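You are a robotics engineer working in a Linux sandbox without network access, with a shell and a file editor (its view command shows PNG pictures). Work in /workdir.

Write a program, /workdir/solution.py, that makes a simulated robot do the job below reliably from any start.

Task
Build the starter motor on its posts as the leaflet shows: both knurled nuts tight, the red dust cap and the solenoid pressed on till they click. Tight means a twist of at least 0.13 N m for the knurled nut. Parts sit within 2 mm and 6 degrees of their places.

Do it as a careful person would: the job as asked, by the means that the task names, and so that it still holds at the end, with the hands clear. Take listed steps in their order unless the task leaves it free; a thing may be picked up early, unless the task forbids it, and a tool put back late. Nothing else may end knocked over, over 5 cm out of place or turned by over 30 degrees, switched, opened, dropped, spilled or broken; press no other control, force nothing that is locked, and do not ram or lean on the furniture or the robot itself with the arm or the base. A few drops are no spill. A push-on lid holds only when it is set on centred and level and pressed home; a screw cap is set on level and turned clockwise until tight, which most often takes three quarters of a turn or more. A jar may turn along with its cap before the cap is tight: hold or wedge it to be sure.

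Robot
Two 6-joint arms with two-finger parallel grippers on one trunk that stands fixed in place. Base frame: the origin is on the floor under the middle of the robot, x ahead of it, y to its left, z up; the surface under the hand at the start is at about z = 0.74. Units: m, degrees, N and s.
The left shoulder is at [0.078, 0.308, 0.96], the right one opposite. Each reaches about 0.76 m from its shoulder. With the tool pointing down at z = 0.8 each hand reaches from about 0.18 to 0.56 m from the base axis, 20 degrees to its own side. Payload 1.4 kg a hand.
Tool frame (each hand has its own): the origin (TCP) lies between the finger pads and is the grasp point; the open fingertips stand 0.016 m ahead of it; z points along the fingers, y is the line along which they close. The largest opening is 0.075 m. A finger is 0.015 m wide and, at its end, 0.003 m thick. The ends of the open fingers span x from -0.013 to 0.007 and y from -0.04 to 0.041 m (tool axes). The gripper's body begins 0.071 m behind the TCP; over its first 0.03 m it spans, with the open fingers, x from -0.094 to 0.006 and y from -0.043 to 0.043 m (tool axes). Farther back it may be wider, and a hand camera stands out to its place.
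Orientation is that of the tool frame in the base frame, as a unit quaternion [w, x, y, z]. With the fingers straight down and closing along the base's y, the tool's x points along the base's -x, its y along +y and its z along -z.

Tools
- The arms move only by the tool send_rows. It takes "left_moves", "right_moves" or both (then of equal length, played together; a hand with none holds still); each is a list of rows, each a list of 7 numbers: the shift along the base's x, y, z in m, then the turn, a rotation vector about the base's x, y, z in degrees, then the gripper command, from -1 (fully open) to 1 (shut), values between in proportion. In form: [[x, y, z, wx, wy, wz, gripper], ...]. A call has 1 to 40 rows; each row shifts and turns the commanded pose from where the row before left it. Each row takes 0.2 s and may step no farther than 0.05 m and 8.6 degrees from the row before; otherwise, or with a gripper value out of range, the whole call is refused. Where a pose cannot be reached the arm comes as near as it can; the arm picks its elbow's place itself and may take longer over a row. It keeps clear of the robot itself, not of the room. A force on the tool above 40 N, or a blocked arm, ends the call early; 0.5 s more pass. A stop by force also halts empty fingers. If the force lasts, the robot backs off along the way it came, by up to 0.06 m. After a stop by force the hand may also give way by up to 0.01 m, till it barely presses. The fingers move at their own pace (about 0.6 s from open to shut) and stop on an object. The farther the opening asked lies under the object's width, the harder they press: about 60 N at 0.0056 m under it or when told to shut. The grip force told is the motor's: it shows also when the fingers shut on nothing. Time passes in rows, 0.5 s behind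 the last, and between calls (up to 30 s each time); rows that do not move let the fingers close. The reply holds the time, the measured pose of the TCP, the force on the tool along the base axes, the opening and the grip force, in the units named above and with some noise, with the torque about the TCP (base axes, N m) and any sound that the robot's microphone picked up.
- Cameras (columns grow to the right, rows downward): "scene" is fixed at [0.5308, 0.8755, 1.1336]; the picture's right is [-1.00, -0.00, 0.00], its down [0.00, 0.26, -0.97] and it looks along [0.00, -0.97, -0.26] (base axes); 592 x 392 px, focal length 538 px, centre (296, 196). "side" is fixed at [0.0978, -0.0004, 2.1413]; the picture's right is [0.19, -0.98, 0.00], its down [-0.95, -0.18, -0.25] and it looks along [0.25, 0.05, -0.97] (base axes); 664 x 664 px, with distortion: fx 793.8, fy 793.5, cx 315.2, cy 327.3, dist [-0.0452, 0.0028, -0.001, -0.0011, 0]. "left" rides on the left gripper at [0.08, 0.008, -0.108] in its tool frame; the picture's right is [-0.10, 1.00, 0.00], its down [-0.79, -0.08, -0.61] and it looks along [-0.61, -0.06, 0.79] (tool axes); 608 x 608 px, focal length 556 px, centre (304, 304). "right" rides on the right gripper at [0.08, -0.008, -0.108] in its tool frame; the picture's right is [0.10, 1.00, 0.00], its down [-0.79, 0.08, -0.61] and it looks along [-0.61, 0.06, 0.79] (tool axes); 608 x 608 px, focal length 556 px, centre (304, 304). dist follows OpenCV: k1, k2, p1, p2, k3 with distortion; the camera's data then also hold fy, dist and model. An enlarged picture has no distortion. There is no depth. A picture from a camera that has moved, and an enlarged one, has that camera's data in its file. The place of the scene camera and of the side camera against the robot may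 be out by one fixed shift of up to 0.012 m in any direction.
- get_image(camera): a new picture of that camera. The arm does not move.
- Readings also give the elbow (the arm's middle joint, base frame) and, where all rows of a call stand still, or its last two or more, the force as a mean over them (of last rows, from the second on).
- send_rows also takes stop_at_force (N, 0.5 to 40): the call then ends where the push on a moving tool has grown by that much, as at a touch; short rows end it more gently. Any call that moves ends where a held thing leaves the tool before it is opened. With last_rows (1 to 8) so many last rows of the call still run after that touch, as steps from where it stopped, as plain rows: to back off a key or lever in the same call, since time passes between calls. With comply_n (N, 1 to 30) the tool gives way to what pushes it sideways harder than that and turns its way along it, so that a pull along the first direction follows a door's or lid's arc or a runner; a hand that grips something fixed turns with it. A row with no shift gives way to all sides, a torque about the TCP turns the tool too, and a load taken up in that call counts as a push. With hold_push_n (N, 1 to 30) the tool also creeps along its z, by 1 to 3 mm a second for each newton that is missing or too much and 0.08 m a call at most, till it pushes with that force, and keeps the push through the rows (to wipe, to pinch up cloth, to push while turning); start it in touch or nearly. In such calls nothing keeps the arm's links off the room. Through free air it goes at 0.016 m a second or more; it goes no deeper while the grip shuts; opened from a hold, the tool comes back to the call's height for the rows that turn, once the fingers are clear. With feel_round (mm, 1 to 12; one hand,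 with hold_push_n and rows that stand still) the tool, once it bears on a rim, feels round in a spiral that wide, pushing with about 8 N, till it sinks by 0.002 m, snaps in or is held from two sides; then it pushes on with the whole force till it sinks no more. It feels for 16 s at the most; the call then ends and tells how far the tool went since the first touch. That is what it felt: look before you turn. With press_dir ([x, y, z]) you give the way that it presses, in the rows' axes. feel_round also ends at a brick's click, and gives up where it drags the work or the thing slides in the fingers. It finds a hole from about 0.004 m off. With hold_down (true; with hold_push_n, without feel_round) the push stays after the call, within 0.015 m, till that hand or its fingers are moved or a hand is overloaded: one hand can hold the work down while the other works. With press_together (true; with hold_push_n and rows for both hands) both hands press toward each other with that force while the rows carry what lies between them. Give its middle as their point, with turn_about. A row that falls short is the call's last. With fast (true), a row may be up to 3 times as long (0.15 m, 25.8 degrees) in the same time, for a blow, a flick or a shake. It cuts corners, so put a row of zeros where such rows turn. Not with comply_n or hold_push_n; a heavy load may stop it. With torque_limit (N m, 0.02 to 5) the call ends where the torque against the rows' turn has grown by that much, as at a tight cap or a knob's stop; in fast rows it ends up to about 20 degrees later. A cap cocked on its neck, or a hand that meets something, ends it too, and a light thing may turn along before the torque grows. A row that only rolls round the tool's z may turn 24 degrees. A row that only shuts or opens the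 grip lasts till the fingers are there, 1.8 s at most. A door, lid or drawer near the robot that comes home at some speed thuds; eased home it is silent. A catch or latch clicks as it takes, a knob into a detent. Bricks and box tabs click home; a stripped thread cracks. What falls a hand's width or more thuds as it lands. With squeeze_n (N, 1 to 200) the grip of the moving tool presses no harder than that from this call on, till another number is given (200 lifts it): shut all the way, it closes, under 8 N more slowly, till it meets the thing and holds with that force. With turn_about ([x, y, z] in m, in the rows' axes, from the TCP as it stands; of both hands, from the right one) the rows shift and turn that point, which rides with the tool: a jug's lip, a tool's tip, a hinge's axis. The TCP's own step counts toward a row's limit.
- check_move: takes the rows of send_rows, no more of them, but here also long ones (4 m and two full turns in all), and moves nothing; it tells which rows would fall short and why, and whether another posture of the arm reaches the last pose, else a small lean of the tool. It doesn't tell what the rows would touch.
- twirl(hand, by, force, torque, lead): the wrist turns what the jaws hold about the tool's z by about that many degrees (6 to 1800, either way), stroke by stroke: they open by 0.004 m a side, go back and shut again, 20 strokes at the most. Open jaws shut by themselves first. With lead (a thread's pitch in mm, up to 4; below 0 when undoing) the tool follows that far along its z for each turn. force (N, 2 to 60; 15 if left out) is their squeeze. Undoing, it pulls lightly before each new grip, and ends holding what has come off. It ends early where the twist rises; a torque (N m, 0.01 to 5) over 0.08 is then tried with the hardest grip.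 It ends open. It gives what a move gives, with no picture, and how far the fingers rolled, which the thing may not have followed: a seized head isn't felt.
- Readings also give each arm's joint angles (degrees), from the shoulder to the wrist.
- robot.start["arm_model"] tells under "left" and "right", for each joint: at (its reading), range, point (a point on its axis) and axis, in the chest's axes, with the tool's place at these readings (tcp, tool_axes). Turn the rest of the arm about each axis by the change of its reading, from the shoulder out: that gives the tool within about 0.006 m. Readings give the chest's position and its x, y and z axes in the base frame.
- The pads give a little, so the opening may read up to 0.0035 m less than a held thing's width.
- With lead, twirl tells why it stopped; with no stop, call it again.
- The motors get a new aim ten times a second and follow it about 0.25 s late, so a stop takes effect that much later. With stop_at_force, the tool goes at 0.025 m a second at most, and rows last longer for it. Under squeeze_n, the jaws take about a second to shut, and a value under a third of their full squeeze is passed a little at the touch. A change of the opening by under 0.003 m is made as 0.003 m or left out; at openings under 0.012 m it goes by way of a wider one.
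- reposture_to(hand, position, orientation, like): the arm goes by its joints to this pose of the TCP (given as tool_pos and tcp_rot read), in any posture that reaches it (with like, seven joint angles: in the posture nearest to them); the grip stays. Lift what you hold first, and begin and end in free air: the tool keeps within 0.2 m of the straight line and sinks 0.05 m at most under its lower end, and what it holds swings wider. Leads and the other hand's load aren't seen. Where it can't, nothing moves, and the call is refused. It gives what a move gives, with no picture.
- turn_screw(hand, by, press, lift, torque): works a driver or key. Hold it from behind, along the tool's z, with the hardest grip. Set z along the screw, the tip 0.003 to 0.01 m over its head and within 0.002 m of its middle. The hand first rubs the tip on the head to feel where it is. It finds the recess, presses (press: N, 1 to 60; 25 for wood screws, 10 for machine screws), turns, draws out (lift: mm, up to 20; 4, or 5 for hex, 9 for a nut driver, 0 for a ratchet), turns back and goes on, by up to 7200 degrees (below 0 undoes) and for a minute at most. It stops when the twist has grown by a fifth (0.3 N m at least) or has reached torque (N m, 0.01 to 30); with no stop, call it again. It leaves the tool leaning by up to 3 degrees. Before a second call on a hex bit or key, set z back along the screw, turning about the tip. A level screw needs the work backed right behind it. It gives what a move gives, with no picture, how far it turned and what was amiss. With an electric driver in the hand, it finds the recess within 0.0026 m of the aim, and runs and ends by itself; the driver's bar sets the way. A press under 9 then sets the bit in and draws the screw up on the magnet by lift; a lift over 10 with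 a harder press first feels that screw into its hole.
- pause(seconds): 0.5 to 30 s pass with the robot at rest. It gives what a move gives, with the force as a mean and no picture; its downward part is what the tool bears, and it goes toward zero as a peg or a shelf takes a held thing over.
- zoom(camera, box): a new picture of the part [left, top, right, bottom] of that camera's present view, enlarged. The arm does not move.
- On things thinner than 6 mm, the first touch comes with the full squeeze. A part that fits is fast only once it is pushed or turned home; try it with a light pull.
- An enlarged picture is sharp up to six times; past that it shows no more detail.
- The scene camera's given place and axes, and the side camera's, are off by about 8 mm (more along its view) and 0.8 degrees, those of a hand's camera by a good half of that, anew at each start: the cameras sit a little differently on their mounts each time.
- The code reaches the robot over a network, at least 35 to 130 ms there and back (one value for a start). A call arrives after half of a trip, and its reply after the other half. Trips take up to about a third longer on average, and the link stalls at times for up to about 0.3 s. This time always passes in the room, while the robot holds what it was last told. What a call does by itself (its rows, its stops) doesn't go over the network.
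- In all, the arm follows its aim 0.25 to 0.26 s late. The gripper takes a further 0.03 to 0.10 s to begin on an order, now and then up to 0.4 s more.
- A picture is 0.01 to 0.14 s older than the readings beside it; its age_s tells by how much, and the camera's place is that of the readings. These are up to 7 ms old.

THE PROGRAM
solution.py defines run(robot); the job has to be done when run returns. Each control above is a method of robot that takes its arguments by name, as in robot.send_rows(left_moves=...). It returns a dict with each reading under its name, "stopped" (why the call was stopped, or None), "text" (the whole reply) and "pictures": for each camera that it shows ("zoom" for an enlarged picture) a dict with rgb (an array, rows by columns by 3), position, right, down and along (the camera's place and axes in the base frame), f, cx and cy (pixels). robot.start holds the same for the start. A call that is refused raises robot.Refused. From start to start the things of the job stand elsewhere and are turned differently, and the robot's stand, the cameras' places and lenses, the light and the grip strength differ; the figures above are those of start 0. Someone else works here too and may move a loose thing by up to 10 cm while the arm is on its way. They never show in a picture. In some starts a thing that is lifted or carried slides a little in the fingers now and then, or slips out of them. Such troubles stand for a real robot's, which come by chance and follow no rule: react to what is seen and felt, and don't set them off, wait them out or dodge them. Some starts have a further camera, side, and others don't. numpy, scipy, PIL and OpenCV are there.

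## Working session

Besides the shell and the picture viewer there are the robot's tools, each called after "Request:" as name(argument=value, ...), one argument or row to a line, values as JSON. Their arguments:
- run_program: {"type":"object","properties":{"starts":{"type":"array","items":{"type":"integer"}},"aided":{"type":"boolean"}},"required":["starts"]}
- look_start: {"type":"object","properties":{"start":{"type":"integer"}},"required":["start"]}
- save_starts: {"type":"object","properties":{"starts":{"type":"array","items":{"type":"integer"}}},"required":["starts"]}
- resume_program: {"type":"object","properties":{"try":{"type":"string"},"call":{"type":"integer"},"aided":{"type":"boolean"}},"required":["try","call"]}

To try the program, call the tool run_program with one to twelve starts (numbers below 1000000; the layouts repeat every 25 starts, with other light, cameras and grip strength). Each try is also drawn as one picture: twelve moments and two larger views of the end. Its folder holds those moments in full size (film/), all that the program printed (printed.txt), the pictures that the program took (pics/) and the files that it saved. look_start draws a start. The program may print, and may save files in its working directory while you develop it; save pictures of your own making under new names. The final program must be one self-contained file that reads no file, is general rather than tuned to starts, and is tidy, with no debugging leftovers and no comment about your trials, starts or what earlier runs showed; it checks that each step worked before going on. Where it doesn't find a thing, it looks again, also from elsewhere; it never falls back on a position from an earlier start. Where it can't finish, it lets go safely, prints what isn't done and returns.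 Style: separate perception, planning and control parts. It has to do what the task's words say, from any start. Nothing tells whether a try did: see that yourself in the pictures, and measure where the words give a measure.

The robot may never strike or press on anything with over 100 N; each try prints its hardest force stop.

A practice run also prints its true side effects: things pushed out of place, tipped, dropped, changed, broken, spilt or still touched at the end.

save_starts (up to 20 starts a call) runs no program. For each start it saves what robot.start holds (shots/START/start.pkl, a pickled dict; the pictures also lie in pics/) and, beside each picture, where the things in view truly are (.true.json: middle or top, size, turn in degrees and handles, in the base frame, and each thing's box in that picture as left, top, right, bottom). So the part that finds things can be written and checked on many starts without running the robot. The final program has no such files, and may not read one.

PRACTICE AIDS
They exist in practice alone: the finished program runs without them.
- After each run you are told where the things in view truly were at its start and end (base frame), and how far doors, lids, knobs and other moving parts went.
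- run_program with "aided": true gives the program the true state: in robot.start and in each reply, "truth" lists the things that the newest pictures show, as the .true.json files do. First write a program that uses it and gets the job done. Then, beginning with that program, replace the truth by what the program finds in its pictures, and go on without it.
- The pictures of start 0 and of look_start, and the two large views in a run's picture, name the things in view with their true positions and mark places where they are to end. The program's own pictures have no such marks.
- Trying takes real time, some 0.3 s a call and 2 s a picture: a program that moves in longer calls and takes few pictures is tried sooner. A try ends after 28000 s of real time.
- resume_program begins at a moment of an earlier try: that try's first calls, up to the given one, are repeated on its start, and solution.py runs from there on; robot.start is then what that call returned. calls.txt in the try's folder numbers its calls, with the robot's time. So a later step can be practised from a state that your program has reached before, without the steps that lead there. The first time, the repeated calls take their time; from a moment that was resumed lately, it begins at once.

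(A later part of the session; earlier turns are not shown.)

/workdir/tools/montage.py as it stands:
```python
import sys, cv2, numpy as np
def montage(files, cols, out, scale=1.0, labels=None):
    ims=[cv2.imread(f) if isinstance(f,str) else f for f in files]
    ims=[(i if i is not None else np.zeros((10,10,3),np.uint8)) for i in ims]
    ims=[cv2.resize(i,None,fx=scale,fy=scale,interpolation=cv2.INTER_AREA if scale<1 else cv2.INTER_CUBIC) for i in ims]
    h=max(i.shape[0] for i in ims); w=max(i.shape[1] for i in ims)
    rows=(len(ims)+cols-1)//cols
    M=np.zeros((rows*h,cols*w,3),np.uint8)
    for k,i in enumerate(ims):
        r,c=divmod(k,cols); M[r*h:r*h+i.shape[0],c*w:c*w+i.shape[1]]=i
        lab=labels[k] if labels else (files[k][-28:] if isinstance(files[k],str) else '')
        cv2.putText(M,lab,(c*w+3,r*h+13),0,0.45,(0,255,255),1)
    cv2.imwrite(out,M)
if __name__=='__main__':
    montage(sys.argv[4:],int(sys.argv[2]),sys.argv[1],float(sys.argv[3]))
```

```bash
cd /workdir; grep real runs/005_start5/printed.txt | cut -c1-170; head -5 runs/005_start5/calls.txt
```

```text
still real 0.53 0.8 [0.2919, 0.4201, 1.01] [0.001, -0.002, 1.0, 0.006] [0.2, -0.1, -0.2] [-23.2, 6.3, 0.0, 91.1, 82.3, 90.7, -23.0] None []
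move real 1.01 2.4 [0.3879, 0.2697, 0.9603] [-0.002, 0.0, 1.0, 0.002] [-2.0, 0.3, -0.7] [4.7, 22.7, 0.0, 81.7, 75.8, 90.2, 4.7] None []
still real 0.49 3.2 [0.388, 0.2696, 0.9604] [-0.002, 0.0, 1.0, 0.002] [-3.9, 1.1, 0.0] [4.7, 22.7, 0.0, 81.7, 75.8, 90.2, 4.7] None []
still real 0.49 3.9 [0.388, 0.2696, 0.9604] [-0.002, 0.0, 1.0, 0.002] [-2.8, -0.3, -1.9] [4.7, 22.7, 0.0, 81.7, 75.8, 90.2, 4.7] None []
still real 0.47 4.7 [0.3881, 0.2696, 0.9604] [-0.002, 0.0, 1.0, 0.002] [-3.0, 1.3, -1.2] [4.7, 22.7, 0.0, 81.7, 75.8, 90.2, 4.7] None []
+1mm x real 0.52 5.5 [0.391, 0.2694, 0.9619] [0.002, 0.0, 1.0, 0.002] [-3.0, 0.5, -1.1] [4.7, 23.0, 0.0, 80.9, 75.9, 90.2, 4.7] None []
+1mm x real 0.74 6.3 [0.392, 0.2694, 0.9611] [0.001, 0.0, 1.0, 0.002] [-3.3, 0.2, -1.1] [4.7, 23.3, 0.0, 80.7, 75.9, 90.2, 4.7] None []
+1mm x real 0.46 7.1 [0.392, 0.2693, 0.9612] [0.001, 0.0, 1.0, 0.002] [-3.8, 0.7, -0.6] [4.7, 23.3, 0.0, 80.7, 75.9, 90.2, 4.7] None []
+1mm x real 0.47 7.8 [0.3947, 0.2693, 0.9611] [0.003, 0.0, 1.0, 0.001] [-4.0, 0.1, -1.8] [4.7, 23.8, 0.0, 80.0, 76.0, 90.2, 4.7] None []
+1mm x real 0.50 8.6 [0.396, 0.27, 0.9613] [0.004, -0.001, 1.0, 0.001] [-6.0, 0.3, -2.8] [4.6, 24.1, 0.0, 79.5, 76.0, 90.2, 4.7] None []
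+1mm x real 0.45 9.4 [0.3973, 0.2689, 0.9605] [0.004, 0.0, 1.0, 0.001] [-4.1, 1.4, -0.9] [4.7, 24.4, 0.0, 79.3, 76.0, 90.2, 4.7] None []
+1mm x real 0.44 10.2 [0.3984, 0.2687, 0.9608] [0.004, 0.0, 1.0, 0.001] [-4.0, 0.7, -2.3] [4.7, 24.6, 0.0, 78.9, 76.1, 90.2, 4.7] None []
+1mm x real 0.46 11.0 [0.3989, 0.2685, 0.9608] [0.004, 0.0, 1.0, 0.001] [-4.7, 0.8, -2.2] [4.8, 24.8, 0.0, 78.6, 76.3, 90.2, 4.7] None []
-1mm x real 0.75 11.8 [0.3991, 0.2688, 0.961] [0.004, 0.0, 1.0, 0.001] [-0.5, -0.3, -0.3] [4.7, 24.7, 0.0, 78.7, 76.2, 90.2, 4.7] None []
-1mm x real 0.48 12.5 [0.399, 0.2689, 0.9609] [0.004, 0.0, 1.0, 0.001] [1.2, 0.4, 0.2] [4.7, 24.7, 0.0, 78.7, 76.2, 90.2, 4.7] None []
-1mm x real 0.51 13.3 [0.3984, 0.2688, 0.9602] [0.003, 0.0, 1.0, 0.002] [2.5, 0.0, 0.6] [4.7, 24.7, 0.0, 78.9, 76.2, 90.2, 4.8] None []
-1mm x real 0.49 14.1 [0.3983, 0.2689, 0.9601] [0.002, 0.0, 1.0, 0.002] [1.8, 0.7, 1.0] [4.7, 24.7, 0.0, 78.9, 76.2, 90.2, 4.8] None []
-1mm x real 0.54 14.9 [0.3966, 0.2686, 0.9589] [-0.001, 0.0, 1.0, 0.002] [6.4, 0.3, 1.4] [4.8, 24.6, 0.0, 79.3, 76.1, 90.2, 4.8] None []
-1mm x real 0.49 15.7 [0.3958, 0.2692, 0.9583] [-0.003, 0.0, 1.0, 0.002] [2.6, 0.1, 1.6] [4.7, 24.6, 0.0, 79.5, 76.2, 90.2, 4.8] None []
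-1mm x real 0.50 16.4 [0.3937, 0.269, 0.9573] [-0.005, 0.0, 1.0, 0.002] [3.8, -0.1, 0.7] [4.8, 24.5, 0.0, 80.0, 76.1, 90.2, 4.8] None []
-1mm x real 0.73 17.2 [0.3932, 0.2687, 0.958] [-0.004, 0.0, 1.0, 0.002] [3.8, 0.5, 1.3] [4.8, 24.3, 0.0, 80.2, 76.1, 90.2, 4.8] None []
+1mm z real 0.50 18.0 [0.3931, 0.269, 0.958] [-0.005, -0.001, 1.0, 0.002] [2.9, 1.3, 0.7] [4.7, 24.3, 0.0, 80.1, 76.2, 90.2, 4.8] None []
+1mm z real 0.48 18.8 [0.3928, 0.2689, 0.9582] [-0.006, -0.001, 1.0, 0.002] [2.1, 0.0, -0.5] [4.8, 24.3, 0.0, 80.1, 76.3, 90.2, 4.8] None []
+1mm z real 0.49 19.6 [0.3928, 0.2689, 0.9584] [-0.005, -0.001, 1.0, 0.002] [1.6, 0.0, -1.3] [4.8, 24.2, 0.0, 80.1, 76.3, 90.2, 4.8] None []
+1mm z real 0.49 20.4 [0.3918, 0.2691, 0.959] [-0.006, 0.0, 1.0, 0.003] [2.2, 0.0, -1.0] [4.8, 24.1, 0.0, 80.1, 76.5, 90.2, 4.8] None []
+1mm z real 0.49 21.1 [0.3917, 0.269, 0.9603] [-0.006, 0.0, 1.0, 0.003] [-1.6, 0.7, -2.5] [4.8, 24.1, 0.0, 79.9, 76.8, 90.2, 4.9] None []
+1mm z real 0.49 21.9 [0.3913, 0.2693, 0.9608] [-0.007, -0.001, 1.0, 0.003] [-1.0, -1.1, -1.0] [4.8, 24.0, 0.0, 79.8, 76.9, 90.2, 4.8] None []
+1mm z real 0.71 22.7 [0.391, 0.2689, 0.9616] [-0.007, -0.001, 1.0, 0.003] [-0.9, 0.4, -1.3] [4.8, 24.0, 0.0, 79.7, 77.1, 90.2, 4.9] None []
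+1mm z real 0.48 23.5 [0.3911, 0.2689, 0.963] [-0.007, -0.001, 1.0, 0.003] [-0.5, -0.4, -0.9] [4.8, 24.0, 0.0, 79.4, 77.4, 90.2, 4.9] None []
-1mm z real 0.48 24.3 [0.391, 0.2688, 0.963] [-0.007, -0.001, 1.0, 0.003] [0.7, 0.0, -0.3] [4.8, 24.0, 0.0, 79.4, 77.4, 90.2, 4.9] None []
-1mm z real 0.49 25.0 [0.391, 0.2689, 0.9631] [-0.007, -0.001, 1.0, 0.003] [2.0, 0.6, -0.9] [4.8, 24.0, 0.0, 79.4, 77.4, 90.2, 4.9] None []
-1mm z real 0.50 25.8 [0.3913, 0.2691, 0.963] [-0.006, -0.001, 1.0, 0.003] [3.6, 0.4, 0.1] [4.8, 24.0, 0.0, 79.4, 77.3, 90.2, 4.9] None []
-1mm z real 0.49 26.6 [0.3918, 0.2688, 0.9624] [-0.005, -0.001, 1.0, 0.003] [-0.3, 0.2, -0.6] [4.8, 24.0, 0.0, 79.4, 77.2, 90.2, 4.9] None []
-1mm z real 0.48 27.4 [0.392, 0.269, 0.962] [-0.005, -0.001, 1.0, 0.003] [5.5, -0.9, 1.4] [4.8, 24.0, 0.0, 79.7, 76.9, 90.2, 4.9] None []
-1mm z real 0.70 28.2 [0.3924, 0.2689, 0.9617] [-0.004, -0.001, 1.0, 0.002] [5.9, 0.5, 1.2] [4.8, 24.0, 0.0, 79.7, 76.7, 90.2, 4.9] None []
-1mm z real 0.48 28.9 [0.3915, 0.2694, 0.9595] [-0.006, -0.001, 1.0, 0.003] [-0.7, 0.6, 0.4] [4.7, 24.0, 0.0, 80.2, 76.5, 90.2, 4.9] None []
-1mm z real 0.48 29.7 [0.3913, 0.2694, 0.9587] [-0.005, -0.001, 1.0, 0.003] [3.9, 0.5, 1.4] [4.8, 24.0, 0.0, 80.4, 76.2, 90.2, 4.9] None []
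+1mm y real 0.47 30.5 [0.3913, 0.2699, 0.9587] [-0.005, -0.002, 1.0, 0.003] [3.5, -0.8, 0.1] [4.7, 23.9, 0.0, 80.4, 76.2, 90.2, 4.9] None []
+1mm y real 0.49 31.3 [0.3916, 0.2703, 0.9586] [-0.005, -0.002, 1.0, 0.003] [3.6, -0.2, 1.6] [4.6, 23.9, 0.0, 80.4, 76.2, 90.2, 4.9] None []
+1mm y real 0.49 32.1 [0.3909, 0.2707, 0.9583] [-0.006, -0.002, 1.0, 0.003] [3.4, -0.3, 0.6] [4.5, 23.9, 0.0, 80.6, 76.2, 90.2, 4.8] None []
+1mm y real 0.49 32.9 [0.3912, 0.2712, 0.9582] [-0.005, -0.002, 1.0, 0.003] [4.7, -1.3, -0.5] [4.5, 23.9, 0.0, 80.6, 76.1, 90.2, 4.7] None []
+1mm y real 0.76 33.6 [0.3912, 0.2716, 0.9584] [-0.005, -0.002, 1.0, 0.003] [3.0, 0.4, 1.1] [4.4, 23.9, 0.0, 80.6, 76.1, 90.2, 4.6] None []
+1mm y real 0.48 34.4 [0.3912, 0.272, 0.9584] [-0.005, -0.002, 1.0, 0.003] [3.1, -0.1, 1.1] [4.4, 23.9, 0.0, 80.6, 76.1, 90.2, 4.6] None []
+1mm y real 0.48 35.2 [0.3912, 0.2737, 0.958] [-0.006, -0.002, 1.0, 0.003] [2.5, 0.0, 2.1] [4.1, 23.9, 0.0, 80.7, 76.1, 90.2, 4.3] None []
+1mm y real 0.51 36.0 [0.3914, 0.2752, 0.9576] [-0.006, -0.002, 1.0, 0.003] [4.4, -0.6, 1.8] [3.9, 23.9, 0.0, 80.8, 76.0, 90.2, 4.1] None []
40 rows real 4.77 44.6 [0.3912, 0.2754, 0.9577] [-0.006, -0.003, 1.0, 0.003] [4.5, -1.0, 0.5] [3.8, 23.8, 0.0, 80.9, 76.0, 90.3, 4.1] None []
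pause real 1.64 47.1 [0.3911, 0.2755, 0.9577] [-0.006, -0.003, 1.0, 0.003] [3.1, -1.3, 1.4] [3.8, 23.8, 0.0, 80.9, 76.0, 90.3, 4.1] None []
reposture real 0.66 48.5 [0.3517, 0.2991, 0.9492] [-0.003, -0.003, 1.0, 0.001] [4.8, -0.3, 2.2] [0.2, 14.5, 0.0, 95.3, 70.5, 90.1, 0.5] None []
1 0.8 s send_rows
2 2.4 s send_rows
3 3.2 s send_rows
4 3.9 s send_rows
5 4.7 s send_rows
```

```bash
cd /workdir; mkdir -p src; cat > src/a_geometry.py <<'E'
import math

import cv2
import numpy as np
from scipy.spatial.transform import Rotation

MM = 1e-3
EX, EY, EZ = np.eye(3)


def unit(v):
    v = np.asarray(v, float)
    return v / max(np.linalg.norm(v), 1e-12)


def cross(a, b):
    return np.array([a[1] * b[2] - a[2] * b[1], a[2] * b[0] - a[0] * b[2], a[0] * b[1] - a[1] * b[0]])


def rot(vector):
    """Rotation matrix of a rotation vector in radians."""
    return cv2.Rodrigues(np.asarray(vector, float))[0]


def turn(axis, degrees):
    return rot(unit(axis) * math.radians(degrees))


def rotvec(R):
    return Rotation.from_matrix(R).as_rotvec()


def pose(R=None, p=(0, 0, 0)):
    T = np.eye(4)
    if R is not None:
        T[:3, :3] = R
    T[:3, 3] = p
    return T


def inv(T):
    return pose(T[:3, :3].T, -T[:3, :3].T @ T[:3, 3])


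def apply(T, points):
    return np.asarray(points) @ T[:3, :3].T + T[:3, 3]


def shifted(T, by):
    return pose(T[:3, :3], T[:3, 3] + by)


def turned_about(T, R, point):
    return pose(R @ T[:3, :3], point + R @ (T[:3, 3] - point))


def angle_between(a, b):
    return math.degrees(math.atan2(np.linalg.norm(cross(a, b)), np.dot(a, b)))


def aligning(a, b):
    """The smallest rotation that takes direction a to direction b."""
    axis = cross(a, b)
    if np.linalg.norm(axis) < 1e-9:
        axis = cross(a, EX if abs(unit(a)[0]) < 0.9 else EY)
    return turn(axis, angle_between(a, b))


def frame_from(z, x):
    z = unit(z)
    y = unit(cross(z, x))
    return np.column_stack([cross(y, z), y, z])


def gap(A, B):
    """Distance (m) and angle (degrees) between two poses."""
    return np.linalg.norm(A[:3, 3] - B[:3, 3]), math.degrees(np.linalg.norm(rotvec(A[:3, :3] @ B[:3, :3].T)))


def blend(A, B, s):
    R = rot(s * rotvec(B[:3, :3] @ A[:3, :3].T)) @ A[:3, :3]
    return pose(R, A[:3, 3] + s * (B[:3, 3] - A[:3, 3]))


def heading(degrees):
    return np.array([math.cos(math.radians(degrees)), math.sin(math.radians(degrees)), 0.0])


def yaw_of(v):
    return math.degrees(math.atan2(v[1], v[0]))


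def wrap(degrees, period=360.0):
    return (degrees + period / 2) % period - period / 2
E
cat > scratch/kin0.py <<'E'
import sys,pickle; sys.path.insert(0,'/workdir/src')
from a_geometry import *
for i in range(0,25,4):
    s=pickle.load(open(f'/workdir/shots/{i}/start.pkl','rb'))
    for h in ('left','right'):
        m=s['arm_model'][h]; P=np.array(m['point']); A=np.array(m['axis']); q=np.array(m['at']); tcp=np.array(m['tcp']); R=np.array(m['tool_axes']).T
        a6,a7=A[5],A[6]
        t=np.linalg.lstsq(np.c_[a6,-a7],P[6]-P[5],rcond=None)[0]; W=P[5]+t[0]*a6; miss=np.linalg.norm(W-P[6]-t[1]*a7)
        ua=P[3]-P[1]; fa=P[4]-P[3]; l5=W-P[4]
        print(h[0],P[0],'r0 %.4f'%np.hypot(*(P[1]-P[0])[:2]),'ua %.4f %.2f'%(np.linalg.norm(ua),angle_between(ua,EZ)-q[1]),'fa %.4f %.2f'%(np.linalg.norm(fa),angle_between(fa,EZ)-q[1]-q[3]),'l5 %.4f %.2f'%(np.linalg.norm(l5),angle_between(l5,a6)),'miss %.4f'%miss,'W in tool',(R.T@(W-tcp)).round(4),(R.T@a7).round(3),'lat',round(float((W-P[0])@A[1]),4))
E
python3 scratch/kin0.py
```

```text
l [ 0.06    0.3    -0.0409] r0 0.0200 ua 0.2640 -0.02 fa 0.2523 -13.77 l5 0.0740 90.03 miss 0.0000 W in tool [-0.044   0.     -0.1663] [ 0. -0. -1.] lat 0.0001
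r [ 0.06   -0.3    -0.0409] r0 0.0200 ua 0.2640 -0.00 fa 0.2522 -13.76 l5 0.0740 89.99 miss 0.0000 W in tool [-4.400e-02 -1.000e-04 -1.663e-01] [-0.  0.  1.] lat -0.0
l [ 0.06    0.3    -0.0409] r0 0.0200 ua 0.2640 -0.00 fa 0.2522 -13.76 l5 0.0740 89.97 miss 0.0000 W in tool [-0.044  -0.     -0.1663] [ 0. -0. -1.] lat -0.0
r [ 0.06   -0.3    -0.0409] r0 0.0200 ua 0.2640 0.01 fa 0.2522 -13.77 l5 0.0740 90.01 miss 0.0000 W in tool [-0.044   0.     -0.1664] [-0. -0.  1.] lat 0.0
l [ 0.06    0.3    -0.0409] r0 0.0200 ua 0.2640 0.01 fa 0.2522 -13.75 l5 0.0739 90.00 miss 0.0001 W in tool [-0.044  -0.     -0.1663] [-0. -0. -1.] lat -0.0
r [ 0.06   -0.3    -0.0409] r0 0.0200 ua 0.2640 0.01 fa 0.2523 -13.75 l5 0.0740 89.98 miss 0.0000 W in tool [-0.044  -0.     -0.1663] [-0. -0.  1.] lat -0.0
l [ 0.06    0.3    -0.0409] r0 0.0200 ua 0.2640 -0.01 fa 0.2523 -13.76 l5 0.0740 89.95 miss 0.0000 W in tool [-0.0441 -0.     -0.1663] [ 0. -0. -1.] lat 0.0001
r [ 0.06   -0.3    -0.0409] r0 0.0200 ua 0.2640 0.01 fa 0.2523 -13.76 l5 0.0740 89.98 miss 0.0000 W in tool [-0.044  -0.     -0.1663] [-0. -0.  1.] lat 0.0
l [ 0.06    0.3    -0.0409] r0 0.0200 ua 0.2640 -0.00 fa 0.2522 -13.77 l5 0.0740 90.00 miss 0.0001 W in tool [-0.044   0.     -0.1663] [-0.  0. -1.] lat -0.0
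r [ 0.06   -0.3    -0.0409] r0 0.0200 ua 0.2640 0.01 fa 0.2522 -13.75 l5 0.0740 90.04 miss 0.0000 W in tool [-0.044   0.     -0.1663] [-0.  0.  1.] lat -0.0
l [ 0.06    0.3    -0.0409] r0 0.0200 ua 0.2640 -0.00 fa 0.2522 -13.75 l5 0.0740 90.00 miss 0.0001 W in tool [-0.044  -0.     -0.1663] [-0.  0. -1.] lat -0.0
r [ 0.06   -0.3    -0.0409] r0 0.0200 ua 0.2639 -0.01 fa 0.2523 -13.76 l5 0.0740 89.98 miss 0.0000 W in tool [-4.400e-02 -1.000e-04 -1.663e-01] [ 0. -0.  1.] lat -0.0
l [ 0.06    0.3    -0.0409] r0 0.0200 ua 0.2640 0.00 fa 0.2522 -13.76 l5 0.0740 89.97 miss 0.0000 W in tool [-4.410e-02  1.000e-04 -1.662e-01] [-0.  0. -1.] lat 0.0
r [ 0.06   -0.3    -0.0409] r0 0.0200 ua 0.2640 0.00 fa 0.2523 -13.78 l5 0.0740 90.01 miss 0.0001 W in tool [-0.044  -0.     -0.1664] [0. 0. 1.] lat -0.0001
```

```bash
cd /workdir; cat > src/b_kinematics.py <<'E'
from a_geometry import *

HANDS = ("left", "right")
SIDE = {"left": 1.0, "right": -1.0}
SHOULDER = np.array([0.06, 0.3, 0.96])
SHOULDER_OUT, UPPER_ARM, FOREARM, FOREARM_BEND, WRIST_LINK = 0.02, 0.264, 0.25224, 13.76, 0.074
WRIST_IN_TOOL = np.array([-0.044, 0.0, -0.1663])
JOINT_LOW = np.array([-148.0, -88.0, 2.0, -88.0, 2.0, -118.0])
JOINT_HIGH = np.array([173.0, 118.0, 175.0, 88.0, 178.0, 118.0])


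def arm_chain(hand, q):
    """Tool pose, and a point on the axis and the axis of each of the six joints."""
    side = SIDE[hand]
    out = heading(-side * q[0])
    normal = cross(EZ, out)

    def leaning(degrees):
        return out * math.sin(math.radians(degrees)) + EZ * math.cos(math.radians(degrees))

    base = SHOULDER * [1, side, 1]
    shoulder = base + SHOULDER_OUT * out
    elbow = shoulder + UPPER_ARM * leaning(q[1])
    wrist = elbow + FOREARM * leaning(q[1] + q[2] - FOREARM_BEND)
    link = leaning(q[1] + q[2] + q[3])
    hinge = wrist + WRIST_LINK * link
    hinge_axis = side * cross(link, normal)
    R = turn(hinge_axis, q[4] - 90) @ np.column_stack([cross(normal, link), normal, link])
    roll_axis = -side * R[:, 2]
    R = turn(roll_axis, q[5]) @ R
    points = np.array([base, shoulder, elbow, wrist, hinge, hinge])
    axes = np.array([-side * EZ, normal, normal, normal, hinge_axis, roll_axis])
    return pose(R, hinge - R @ WRIST_IN_TOOL), points, axes


def solve_joints(hand, poses):
    """Joint angles for tool poses (n, 4, 4), and by how many degrees each stays inside the joints' ranges."""
    poses = np.asarray(poses).reshape(-1, 4, 4)
    side = SIDE[hand]
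    x, z = poses[:, :3, 0], poses[:, :3, 2]
    hinge = poses[:, :3, 3] + poses[:, :3, :3] @ WRIST_IN_TOOL - SHOULDER * [1, side, 1]
    yaw = np.arctan2(hinge[:, 1], hinge[:, 0])
    c, s, zero = np.cos(yaw), np.sin(yaw), np.zeros(len(yaw))
    out, normal = np.stack([c, s, zero], 1), np.stack([-s, c, zero], 1)
    pitch = np.arctan2((z * out).sum(1), z[:, 2]) % (2 * np.pi)
    swing = np.arcsin(np.clip((z * normal).sum(1), -1, 1))
    x0 = out * np.cos(pitch)[:, None] - EZ * np.sin(pitch)[:, None]
    roll = np.arctan2((np.cross(x0, x) * z).sum(1), (x0 * x).sum(1))
    r = np.hypot(hinge[:, 0], hinge[:, 1]) - SHOULDER_OUT - WRIST_LINK * np.sin(pitch)
    h = hinge[:, 2] - WRIST_LINK * np.cos(pitch)
    reach = np.hypot(r, h)
    bend = np.arccos(np.clip((reach ** 2 - UPPER_ARM ** 2 - FOREARM ** 2) / (2 * UPPER_ARM * FOREARM), -1, 1))
    lift = np.arctan2(r, h) - np.arctan2(FOREARM * np.sin(bend), UPPER_ARM + FOREARM * np.cos(bend))
    q = np.degrees(np.stack([-side * yaw, lift, bend, pitch - lift - bend, side * swing, -side * roll], 1))
    q += [0, 0, FOREARM_BEND, -FOREARM_BEND, 90, 0]
    margin = np.minimum(q - JOINT_LOW, JOINT_HIGH - q).min(1)
    return q, np.minimum(margin, (UPPER_ARM + FOREARM - reach) / MM)
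E
cat > scratch/kin1.py <<'E'
import sys,pickle; sys.path.insert(0,'/workdir/src')
from b_kinematics import *
for i in range(0,25,6):
    s=pickle.load(open(f'/workdir/shots/{i}/start.pkl','rb'))
    for h in HANDS:
        m=s['arm_model'][h]; q=np.delete(m['at'],2); T,P,A=arm_chain(h,q)
        print(h,((T[:3,3]-[0,0,.96]-m['tcp'])*1e3).round(1),abs(T[:3,:3].T-m['tool_axes']).max().round(4),abs(A-np.delete(m['axis'],2,0)).max().round(4),(solve_joints(h,T)[0][0]-q).round(3))
rng=np.random.default_rng(0)
for h in HANDS:
    e=0
    for k in range(200):
        q=rng.uniform([-60,0,30,-60,20,-110],[60,80,120,80,160,110]); T=arm_chain(h,q)[0]; e=max(e,abs(solve_joints(h,T)[0][0]-q).max())
    print(e)
E
python3 scratch/kin1.py
```

```text
left [ 0.  0. -0.] 0.0001 0.0002 [ 0.  0. -0.  0.  0.  0.]
right [-0. -0. -0.] 0.0001 0.0 [-0. -0.  0.  0.  0.  0.]
left [-0.  0. -0.] 0.0001 0.0001 [-0.  0.  0. -0.  0.  0.]
right [ 0. -0. -0.] 0.0001 0.0001 [ 0.  0. -0.  0.  0. -0.]
left [-0. -0.  0.] 0.0002 0.0002 [ 0. -0.  0.  0.  0.  0.]
right [-0. -0. -0.] 0.0001 0.0001 [0. 0. 0. 0. 0. 0.]
left [ 0.  0. -0.] 0.0001 0.0001 [-0.  0. -0.  0.  0. -0.]
right [ 0. -0.  0.] 0.0001 0.0001 [-0. -0.  0.  0.  0. -0.]
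left [ 0.   0.  -0.1] 0.0001 0.0001 [ 0. -0.  0. -0.  0.  0.]
right [-0. -0.  0.] 0.0 0.0001 [ 0. -0.  0.  0.  0.  0.]
360.0
3.410605131648481e-13
```

```bash
cd /workdir; mkdir -p dev; cat > dev/simple.py <<'E'
"""Bare helpers for exploration runs."""
import sys, pickle, time, os
sys.path.insert(0,'/workdir/src')
from b_kinematics import *
def read_pose(r,h):
    w,x,y,z=r[h+'_tcp_rot']; return pose(Rotation.from_quat([x,y,z,w]).as_matrix(),r[h+'_tool_pos'])
class Simple:
    def __init__(s,robot):
        s.robot=robot; s.r=robot.start; s.cmd={h:read_pose(s.r,h) for h in HANDS}; s.grip={h:-1 for h in HANDS}; s.n=0
    def go(s,h,T,grip=None,step=0.04,**kw):
        if grip is not None: s.grip[h]=grip
        d,a=gap(s.cmd[h],T); n=max(1,int(math.ceil(max(d/step,a/8))))
        row=list((T[:3,3]-s.cmd[h][:3,3])/n)+list(np.degrees(rotvec(T[:3,:3]@s.cmd[h][:3,:3].T))/n)+[s.grip[h]]
        row=[float(v) for v in row]
        while n>0:
            s.r=s.robot.send_rows(**{h+'_moves':[row]*min(n,40)},**kw); n-=40
        s.cmd[h]=T
        if s.r['stopped']: print('STOP',s.r['stopped'])
        return s.r
    def shot(s,cam,tag,box=None):
        r=s.robot.zoom(camera=cam,box=[float(b) for b in box]) if box is not None else s.robot.get_image(camera=cam)
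        p=list(r['pictures'].values())[0]; p['tool']={h:read_pose(s.r,h) for h in HANDS}; p['cam']=cam; p['truth']=r.get('truth')
        os.makedirs('ph',exist_ok=True); cv2.imwrite(f'ph/{tag}.png',p['rgb'][:,:,::-1]); pickle.dump({k:v for k,v in p.items() if k!='rgb'},open(f'ph/{tag}.pkl','wb'))
        return p
def project(p,X):
    d=np.asarray(X)-p['position']; return np.array([p['cx']+p['f']*(d@p['right'])/(d@p['along']),p['cy']+p['f']*(d@p['down'])/(d@p['along'])])
def tool_R(az,tilt,roll=0):
    """fingers point toward heading az, leaning tilt from straight down"""
    z=heading(az)*math.sin(math.radians(tilt))-EZ*math.cos(math.radians(tilt)); y=heading(az+90)
    return np.column_stack([cross(y,z),y,z])@turn(EZ,roll)
E
cat > solution.py <<'E'
import sys; sys.path.insert(0,'/workdir/dev')
from simple import *
def run(robot):
    s=Simple(robot)
    for h in HANDS: s.go(h,pose(tool_R(SIDE[h]*40,0),[0.22,SIDE[h]*0.45,1.0]))
    sc=s.shot('scene','scene'); sd=s.shot('side','side')
    things={}
    for p in (sc,sd):
        for t in p['truth']: things[(t['name'],tuple(t['centre']))]=t
    pickle.dump(list(things.values()),open('truth.pkl','wb'))
    for k,t in enumerate(things.values()):
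        for cam,p,w in (('scene',sc,49),('side',sd,55)):
            u=project(p,t['centre']); H,W=p['rgb'].shape[:2]; hh=w*H/W
            if max(t['size'])>0.07 and cam=='scene': w*=1.3; hh*=1.3
            if w<u[0]<W-w and hh<u[1]<H-hh: s.shot(cam,f"{t['name'].replace(' ','_')}{k}_{cam}",[u[0]-w,u[1]-hh,u[0]+w,u[1]+hh])
    for j,z in enumerate((0.78,0.83,0.89,0.95)):
        for cam,p,w in (('scene',sc,55),('side',sd,62)):
            if cam=='side' and j!=1: continue
            u=project(p,[0.45,-0.01,z]); H,W=p['rgb'].shape[:2]; hh=w*H/W
            s.shot(cam,f"housing{j}_{cam}",[u[0]-w,u[1]-hh,u[0]+w,u[1]+hh])
E
```

```text
(no output)
```

Request:
run_program(
  starts=[0,1,9],
  aided=true,
)

```text
start 0: the program ran to its end; ended at 9 s after 40 calls; force stops 0; side effects: none; picture: runs/006_start0/film.png
truly, at the start (base frame, m): pinion drive middle [0.488, -0.347, 0.758], turned 39.0 degrees; shift fork middle [0.684, -0.181, 0.748], turned 85.0 degrees; ring gear middle [0.322, 0.226, 0.75], turned -139.0 degrees; planet carrier middle [0.695, -0.278, 0.773], turned -55.0 degrees; planet gear middle [0.367, 0.124, 0.756], turned -55.0 degrees; planet gear middle [0.687, -0.083, 0.744], turned 174.0 degrees; planet gear middle [0.686, 0.054, 0.744], turned -174.0 degrees; gear cover plate middle [0.405, 0.197, 0.758], turned 88.0 degrees; starter armature middle [0.544, 0.31, 0.791], turned -53.0 degrees; field frame middle [0.718, 0.205, 0.77], turned -86.0 degrees; brush plate middle [0.488, 0.134, 0.759], turned -32.0 degrees; end bracket middle [0.497, 0.218, 0.764], turned -90.0 degrees; solenoid plunger middle [0.327, -0.183, 0.762], turned 39.0 degrees; return spring middle [0.601, 0.049, 0.763], turned -164.0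 degrees; knurled nut middle [0.335, -0.283, 0.746], turned 30.0 degrees; knurled nut middle [0.495, -0.201, 0.758], turned -52.0 degrees
truly, at the end (base frame, m): pinion drive middle [0.488, -0.347, 0.758], turned 39.0 degrees; shift fork middle [0.684, -0.181, 0.748], turned 85.0 degrees; ring gear middle [0.322, 0.226, 0.75], turned -139.0 degrees; planet carrier middle [0.695, -0.278, 0.773], turned -55.0 degrees; planet gear middle [0.367, 0.124, 0.756], turned -55.0 degrees; planet gear middle [0.687, -0.083, 0.744], turned 174.0 degrees; planet gear middle [0.686, 0.054, 0.744], turned -174.0 degrees; gear cover plate middle [0.405, 0.197, 0.758], turned 88.0 degrees; starter armature middle [0.544, 0.31, 0.791], turned -53.0 degrees; field frame middle [0.718, 0.205, 0.77], turned -86.0 degrees; brush plate middle [0.488, 0.134, 0.759], turned -32.0 degrees; end bracket middle [0.497, 0.218, 0.764], turned -90.0 degrees; solenoid plunger middle [0.327, -0.183, 0.762], turned 39.0 degrees; return spring middle [0.601, 0.049, 0.763], turned -164.0 degrees; knurled nut middle [0.335, -0.283, 0.746], turned 30.0 degrees; knurled nut middle [0.495, -0.201, 0.758], turned -52.0 degrees

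start 1: the program ran to its end; ended at 8 s after 41 calls; force stops 0; side effects: none; picture: runs/006_start1/film.png
truly, at the start (base frame, m): pinion drive middle [0.481, -0.22, 0.773], turned 127.0 degrees; shift fork middle [0.557, 0.219, 0.76], turned 133.0 degrees; ring gear middle [0.329, 0.314, 0.75], turned -25.0 degrees; planet carrier middle [0.453, -0.318, 0.753], turned -165.0 degrees; planet gear middle [0.558, -0.277, 0.756], turned -31.0 degrees; planet gear middle [0.614, -0.178, 0.747], turned -90.0 degrees; planet gear middle [0.544, -0.238, 0.756], turned 28.0 degrees; gear cover plate middle [0.511, 0.336, 0.746], turned -177.0 degrees; starter armature middle [0.626, -0.011, 0.791], turned -21.0 degrees; field frame middle [0.631, 0.083, 0.786], turned 178.0 degrees; brush plate middle [0.415, 0.101, 0.759], turned -88.0 degrees; end bracket middle [0.389, 0.22, 0.764], turned 89.0 degrees; solenoid plunger middle [0.274, -0.272, 0.762], turned 109.0 degrees; return spring middle [0.517, -0.174, 0.763], turned 177.0 degrees; knurled nut middle [0.638, -0.268, 0.746], turned 7.0 degrees; knurled nut middle [0.309, 0.032, 0.758], turned 48.0 degrees
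truly, at the end (base frame, m): pinion drive middle [0.481, -0.22, 0.773], turned 127.0 degrees; shift fork middle [0.557, 0.219, 0.76], turned 133.0 degrees; ring gear middle [0.329, 0.314, 0.75], turned -25.0 degrees; planet carrier middle [0.453, -0.318, 0.753], turned -165.0 degrees; planet gear middle [0.558, -0.277, 0.756], turned -31.0 degrees; planet gear middle [0.614, -0.178, 0.747], turned -90.0 degrees; planet gear middle [0.544, -0.238, 0.756], turned 28.0 degrees; gear cover plate middle [0.511, 0.336, 0.746], turned -177.0 degrees; starter armature middle [0.626, -0.011, 0.791], turned -21.0 degrees; field frame middle [0.631, 0.083, 0.786], turned 178.0 degrees; brush plate middle [0.415, 0.101, 0.759], turned -88.0 degrees; end bracket middle [0.389, 0.22, 0.764], turned 89.0 degrees; solenoid plunger middle [0.274, -0.272, 0.762], turned 109.0 degrees; return spring middle [0.517, -0.174, 0.763], turned 177.0 degrees; knurled nut middle [0.638, -0.268, 0.746], turned 7.0 degrees; knurled nut middle [0.309, 0.032, 0.758], turned 48.0 degrees

start 9: the program ran to its end; ended at 8 s after 41 calls; force stops 0; side effects: none; picture: runs/006_start9/film.png
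truly, at the start (base frame, m): pinion drive middle [0.44, -0.28, 0.757], turned -172.0 degrees; shift fork middle [0.283, 0.04, 0.748], turned -81.0 degrees; ring gear middle [0.311, 0.327, 0.758], turned 43.0 degrees; planet carrier middle [0.627, 0.148, 0.773], turned -94.0 degrees; planet gear middle [0.587, -0.008, 0.756], turned 106.0 degrees; planet gear middle [0.259, -0.168, 0.744], turned 63.0 degrees; planet gear middle [0.624, -0.082, 0.744], turned -121.0 degrees; gear cover plate middle [0.292, -0.055, 0.754], turned -75.0 degrees; starter armature middle [0.304, 0.197, 0.803], turned 89.0 degrees; field frame middle [0.548, 0.073, 0.792], turned -61.0 degrees; brush plate middle [0.454, 0.175, 0.759], turned -90.0 degrees; end bracket middle [0.447, 0.268, 0.764], turned -90.0 degrees; solenoid plunger middle [0.271, -0.198, 0.751], turned -178.0 degrees; return spring middle [0.656, -0.118, 0.751], turned -84.0 degrees; knurled nut middle [0.368, -0.268, 0.746], turned -61.0 degrees; knurled nut middle [0.666, -0.051, 0.746], turned -86.0 degrees
truly, at the end (base frame, m): pinion drive middle [0.44, -0.28, 0.757], turned -172.0 degrees; shift fork middle [0.283, 0.04, 0.748], turned -81.0 degrees; ring gear middle [0.311, 0.327, 0.758], turned 43.0 degrees; planet carrier middle [0.627, 0.148, 0.773], turned -94.0 degrees; planet gear middle [0.587, -0.008, 0.756], turned 106.0 degrees; planet gear middle [0.259, -0.168, 0.744], turned 63.0 degrees; planet gear middle [0.624, -0.082, 0.744], turned -121.0 degrees; gear cover plate middle [0.292, -0.055, 0.754], turned -75.0 degrees; starter armature middle [0.304, 0.197, 0.803], turned 89.0 degrees; field frame middle [0.548, 0.073, 0.792], turned -61.0 degrees; brush plate middle [0.454, 0.175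, 0.759], turned -90.0 degrees; end bracket middle [0.447, 0.268, 0.764], turned -90.0 degrees; solenoid plunger middle [0.271, -0.198, 0.751], turned -178.0 degrees; return spring middle [0.656, -0.118, 0.751], turned -84.0 degrees; knurled nut middle [0.368, -0.268, 0.746], turned -61.0 degrees; knurled nut middle [0.666, -0.051, 0.746], turned -86.0 degrees
```

```bash
cd /workdir; ls runs/006_start0/ph/*.png | xargs -n1 basename | tr '\n' ' '; R=runs/006_start; python3 tools/montage.py scratch/m1.png 3 1.0 ${R}0/ph/housing{0,1,2,3}_scene.png ${R}1/ph/housing{0,1}_scene.png ${R}9/ph/housing{0,1}_scene.png ${R}9/ph/housing3_scene.png; python3 tools/montage.py scratch/m2.png 3 1.0 ${R}{0,1,9}/ph/housing1_side.png
```

```text
brush_plate10_scene.png brush_plate10_side.png end_bracket11_scene.png end_bracket11_side.png field_frame9_scene.png field_frame9_side.png gear_cover_plate7_scene.png gear_cover_plate7_side.png housing0_scene.png housing1_scene.png housing1_side.png housing2_scene.png housing3_scene.png knurled_nut14_scene.png knurled_nut14_side.png knurled_nut15_scene.png knurled_nut15_side.png pinion_drive0_scene.png pinion_drive0_side.png planet_carrier3_scene.png planet_carrier3_side.png planet_gear4_scene.png planet_gear4_side.png planet_gear5_scene.png planet_gear5_side.png planet_gear6_scene.png planet_gear6_side.png return_spring13_scene.png return_spring13_side.png ring_gear2_scene.png ring_gear2_side.png scene.png shift_fork1_scene.png shift_fork1_side.png side.png solenoid_plunger12_scene.png solenoid_plunger12_side.png starter_armature8_side.png 
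```

View /workdir/scratch/m1.png

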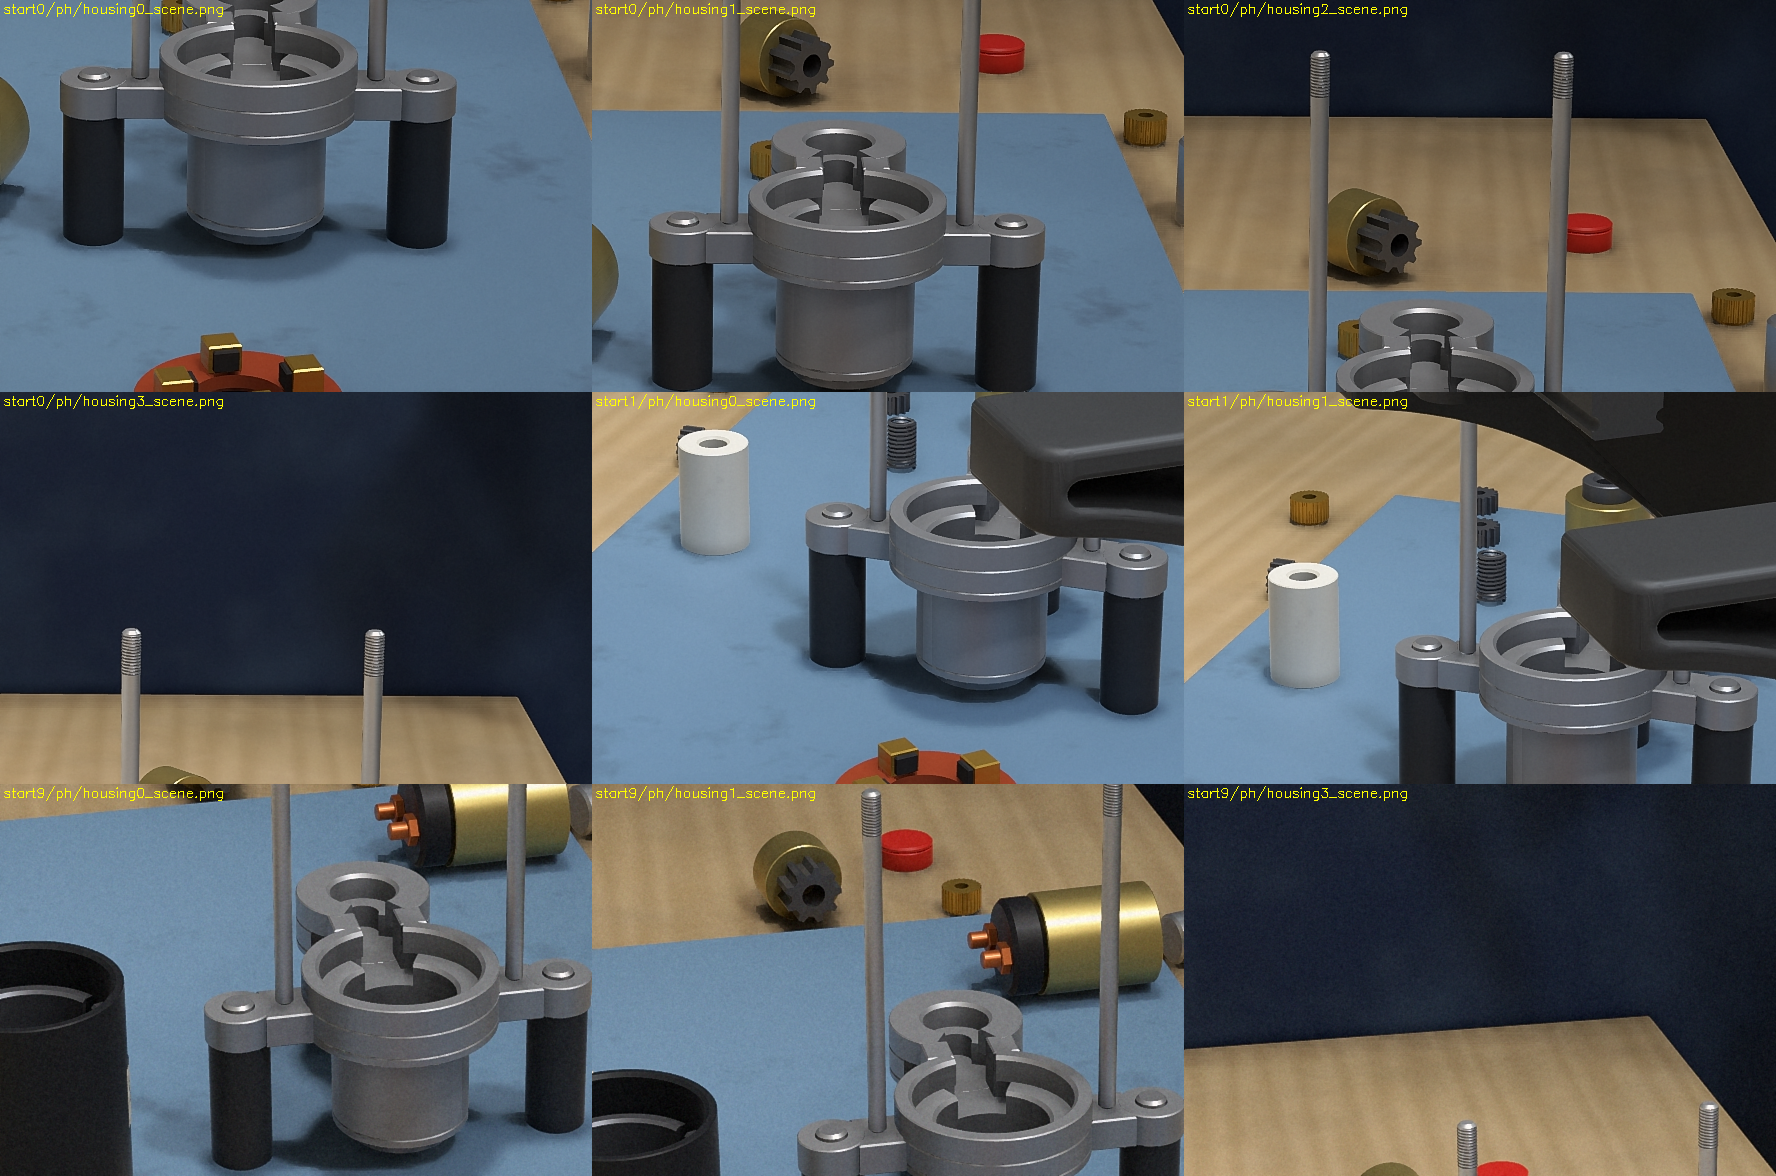

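View /workdir/scratch/m2.png

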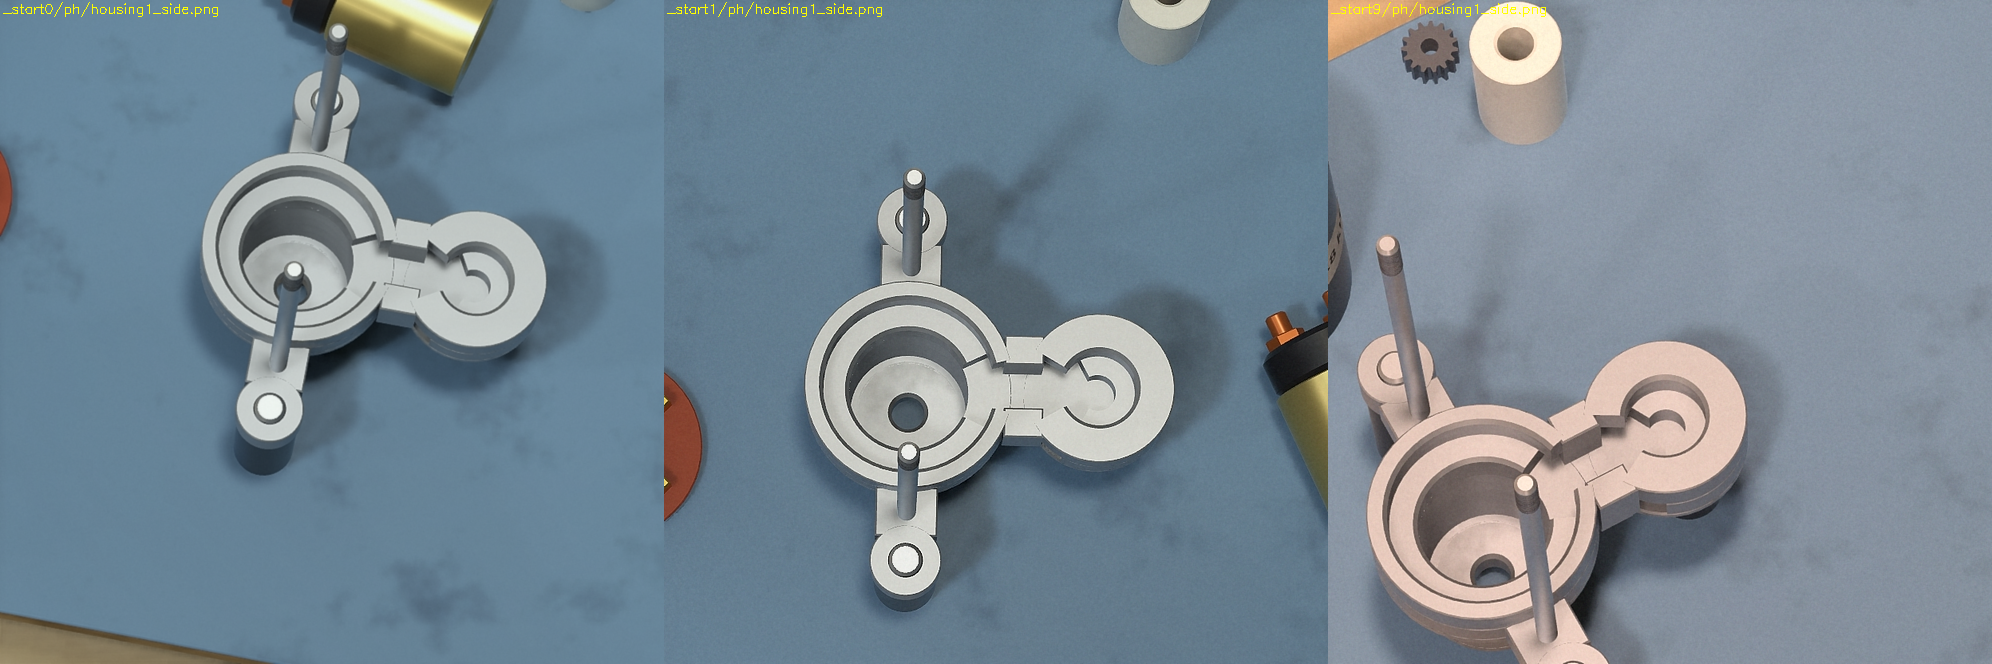

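```bash
cd /workdir; cat > scratch/crop.py <<'E'
import sys,glob,pickle; sys.path.insert(0,'/workdir/dev'); sys.path.insert(0,'/workdir/tools')
from simple import *; from montage import montage
names=sys.argv[1].split(','); ims=[]; labs=[]
for n in names:
  for st in (0,1,9):
    T=pickle.load(open(f'runs/006_start{st}/truth.pkl','rb'))
    k=[k for k,t in enumerate(T) if n in t['name']]; k=k[1] if len(k)>1 else k[0]; t=T[k]
    for cam in ('scene','side'):
        f=f"runs/006_start{st}/ph/{t['name'].replace(' ','_')}{k}_{cam}"
        if not os.path.exists(f+'.png'): ims.append(np.zeros((320,320,3),np.uint8)); labs.append(''); continue
        p=pickle.load(open(f+'.pkl','rb')); im=cv2.imread(f+'.png'); u=project(p,t['centre']); s=p['f']/np.linalg.norm(p['position']-t['centre'])*(max(t['size'])*0.62+0.012)
        M=np.array([[160/s,0,160-u[0]*160/s],[0,160/s,160-u[1]*160/s]]); ims.append(cv2.warpAffine(im,M,(320,320),flags=cv2.INTER_CUBIC)); labs.append(f'{st} {n}')
montage(ims,6,sys.argv[2],labels=labs)
E
python3 scratch/crop.py pinion,fork,ring,carrier scratch/m1.png; python3 scratch/crop.py cover,armature,field,brush scratch/m2.png; python3 scratch/crop.py "bracket,plunger,spring,planet gear" scratch/m3.png
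```

```text
(no output)
```

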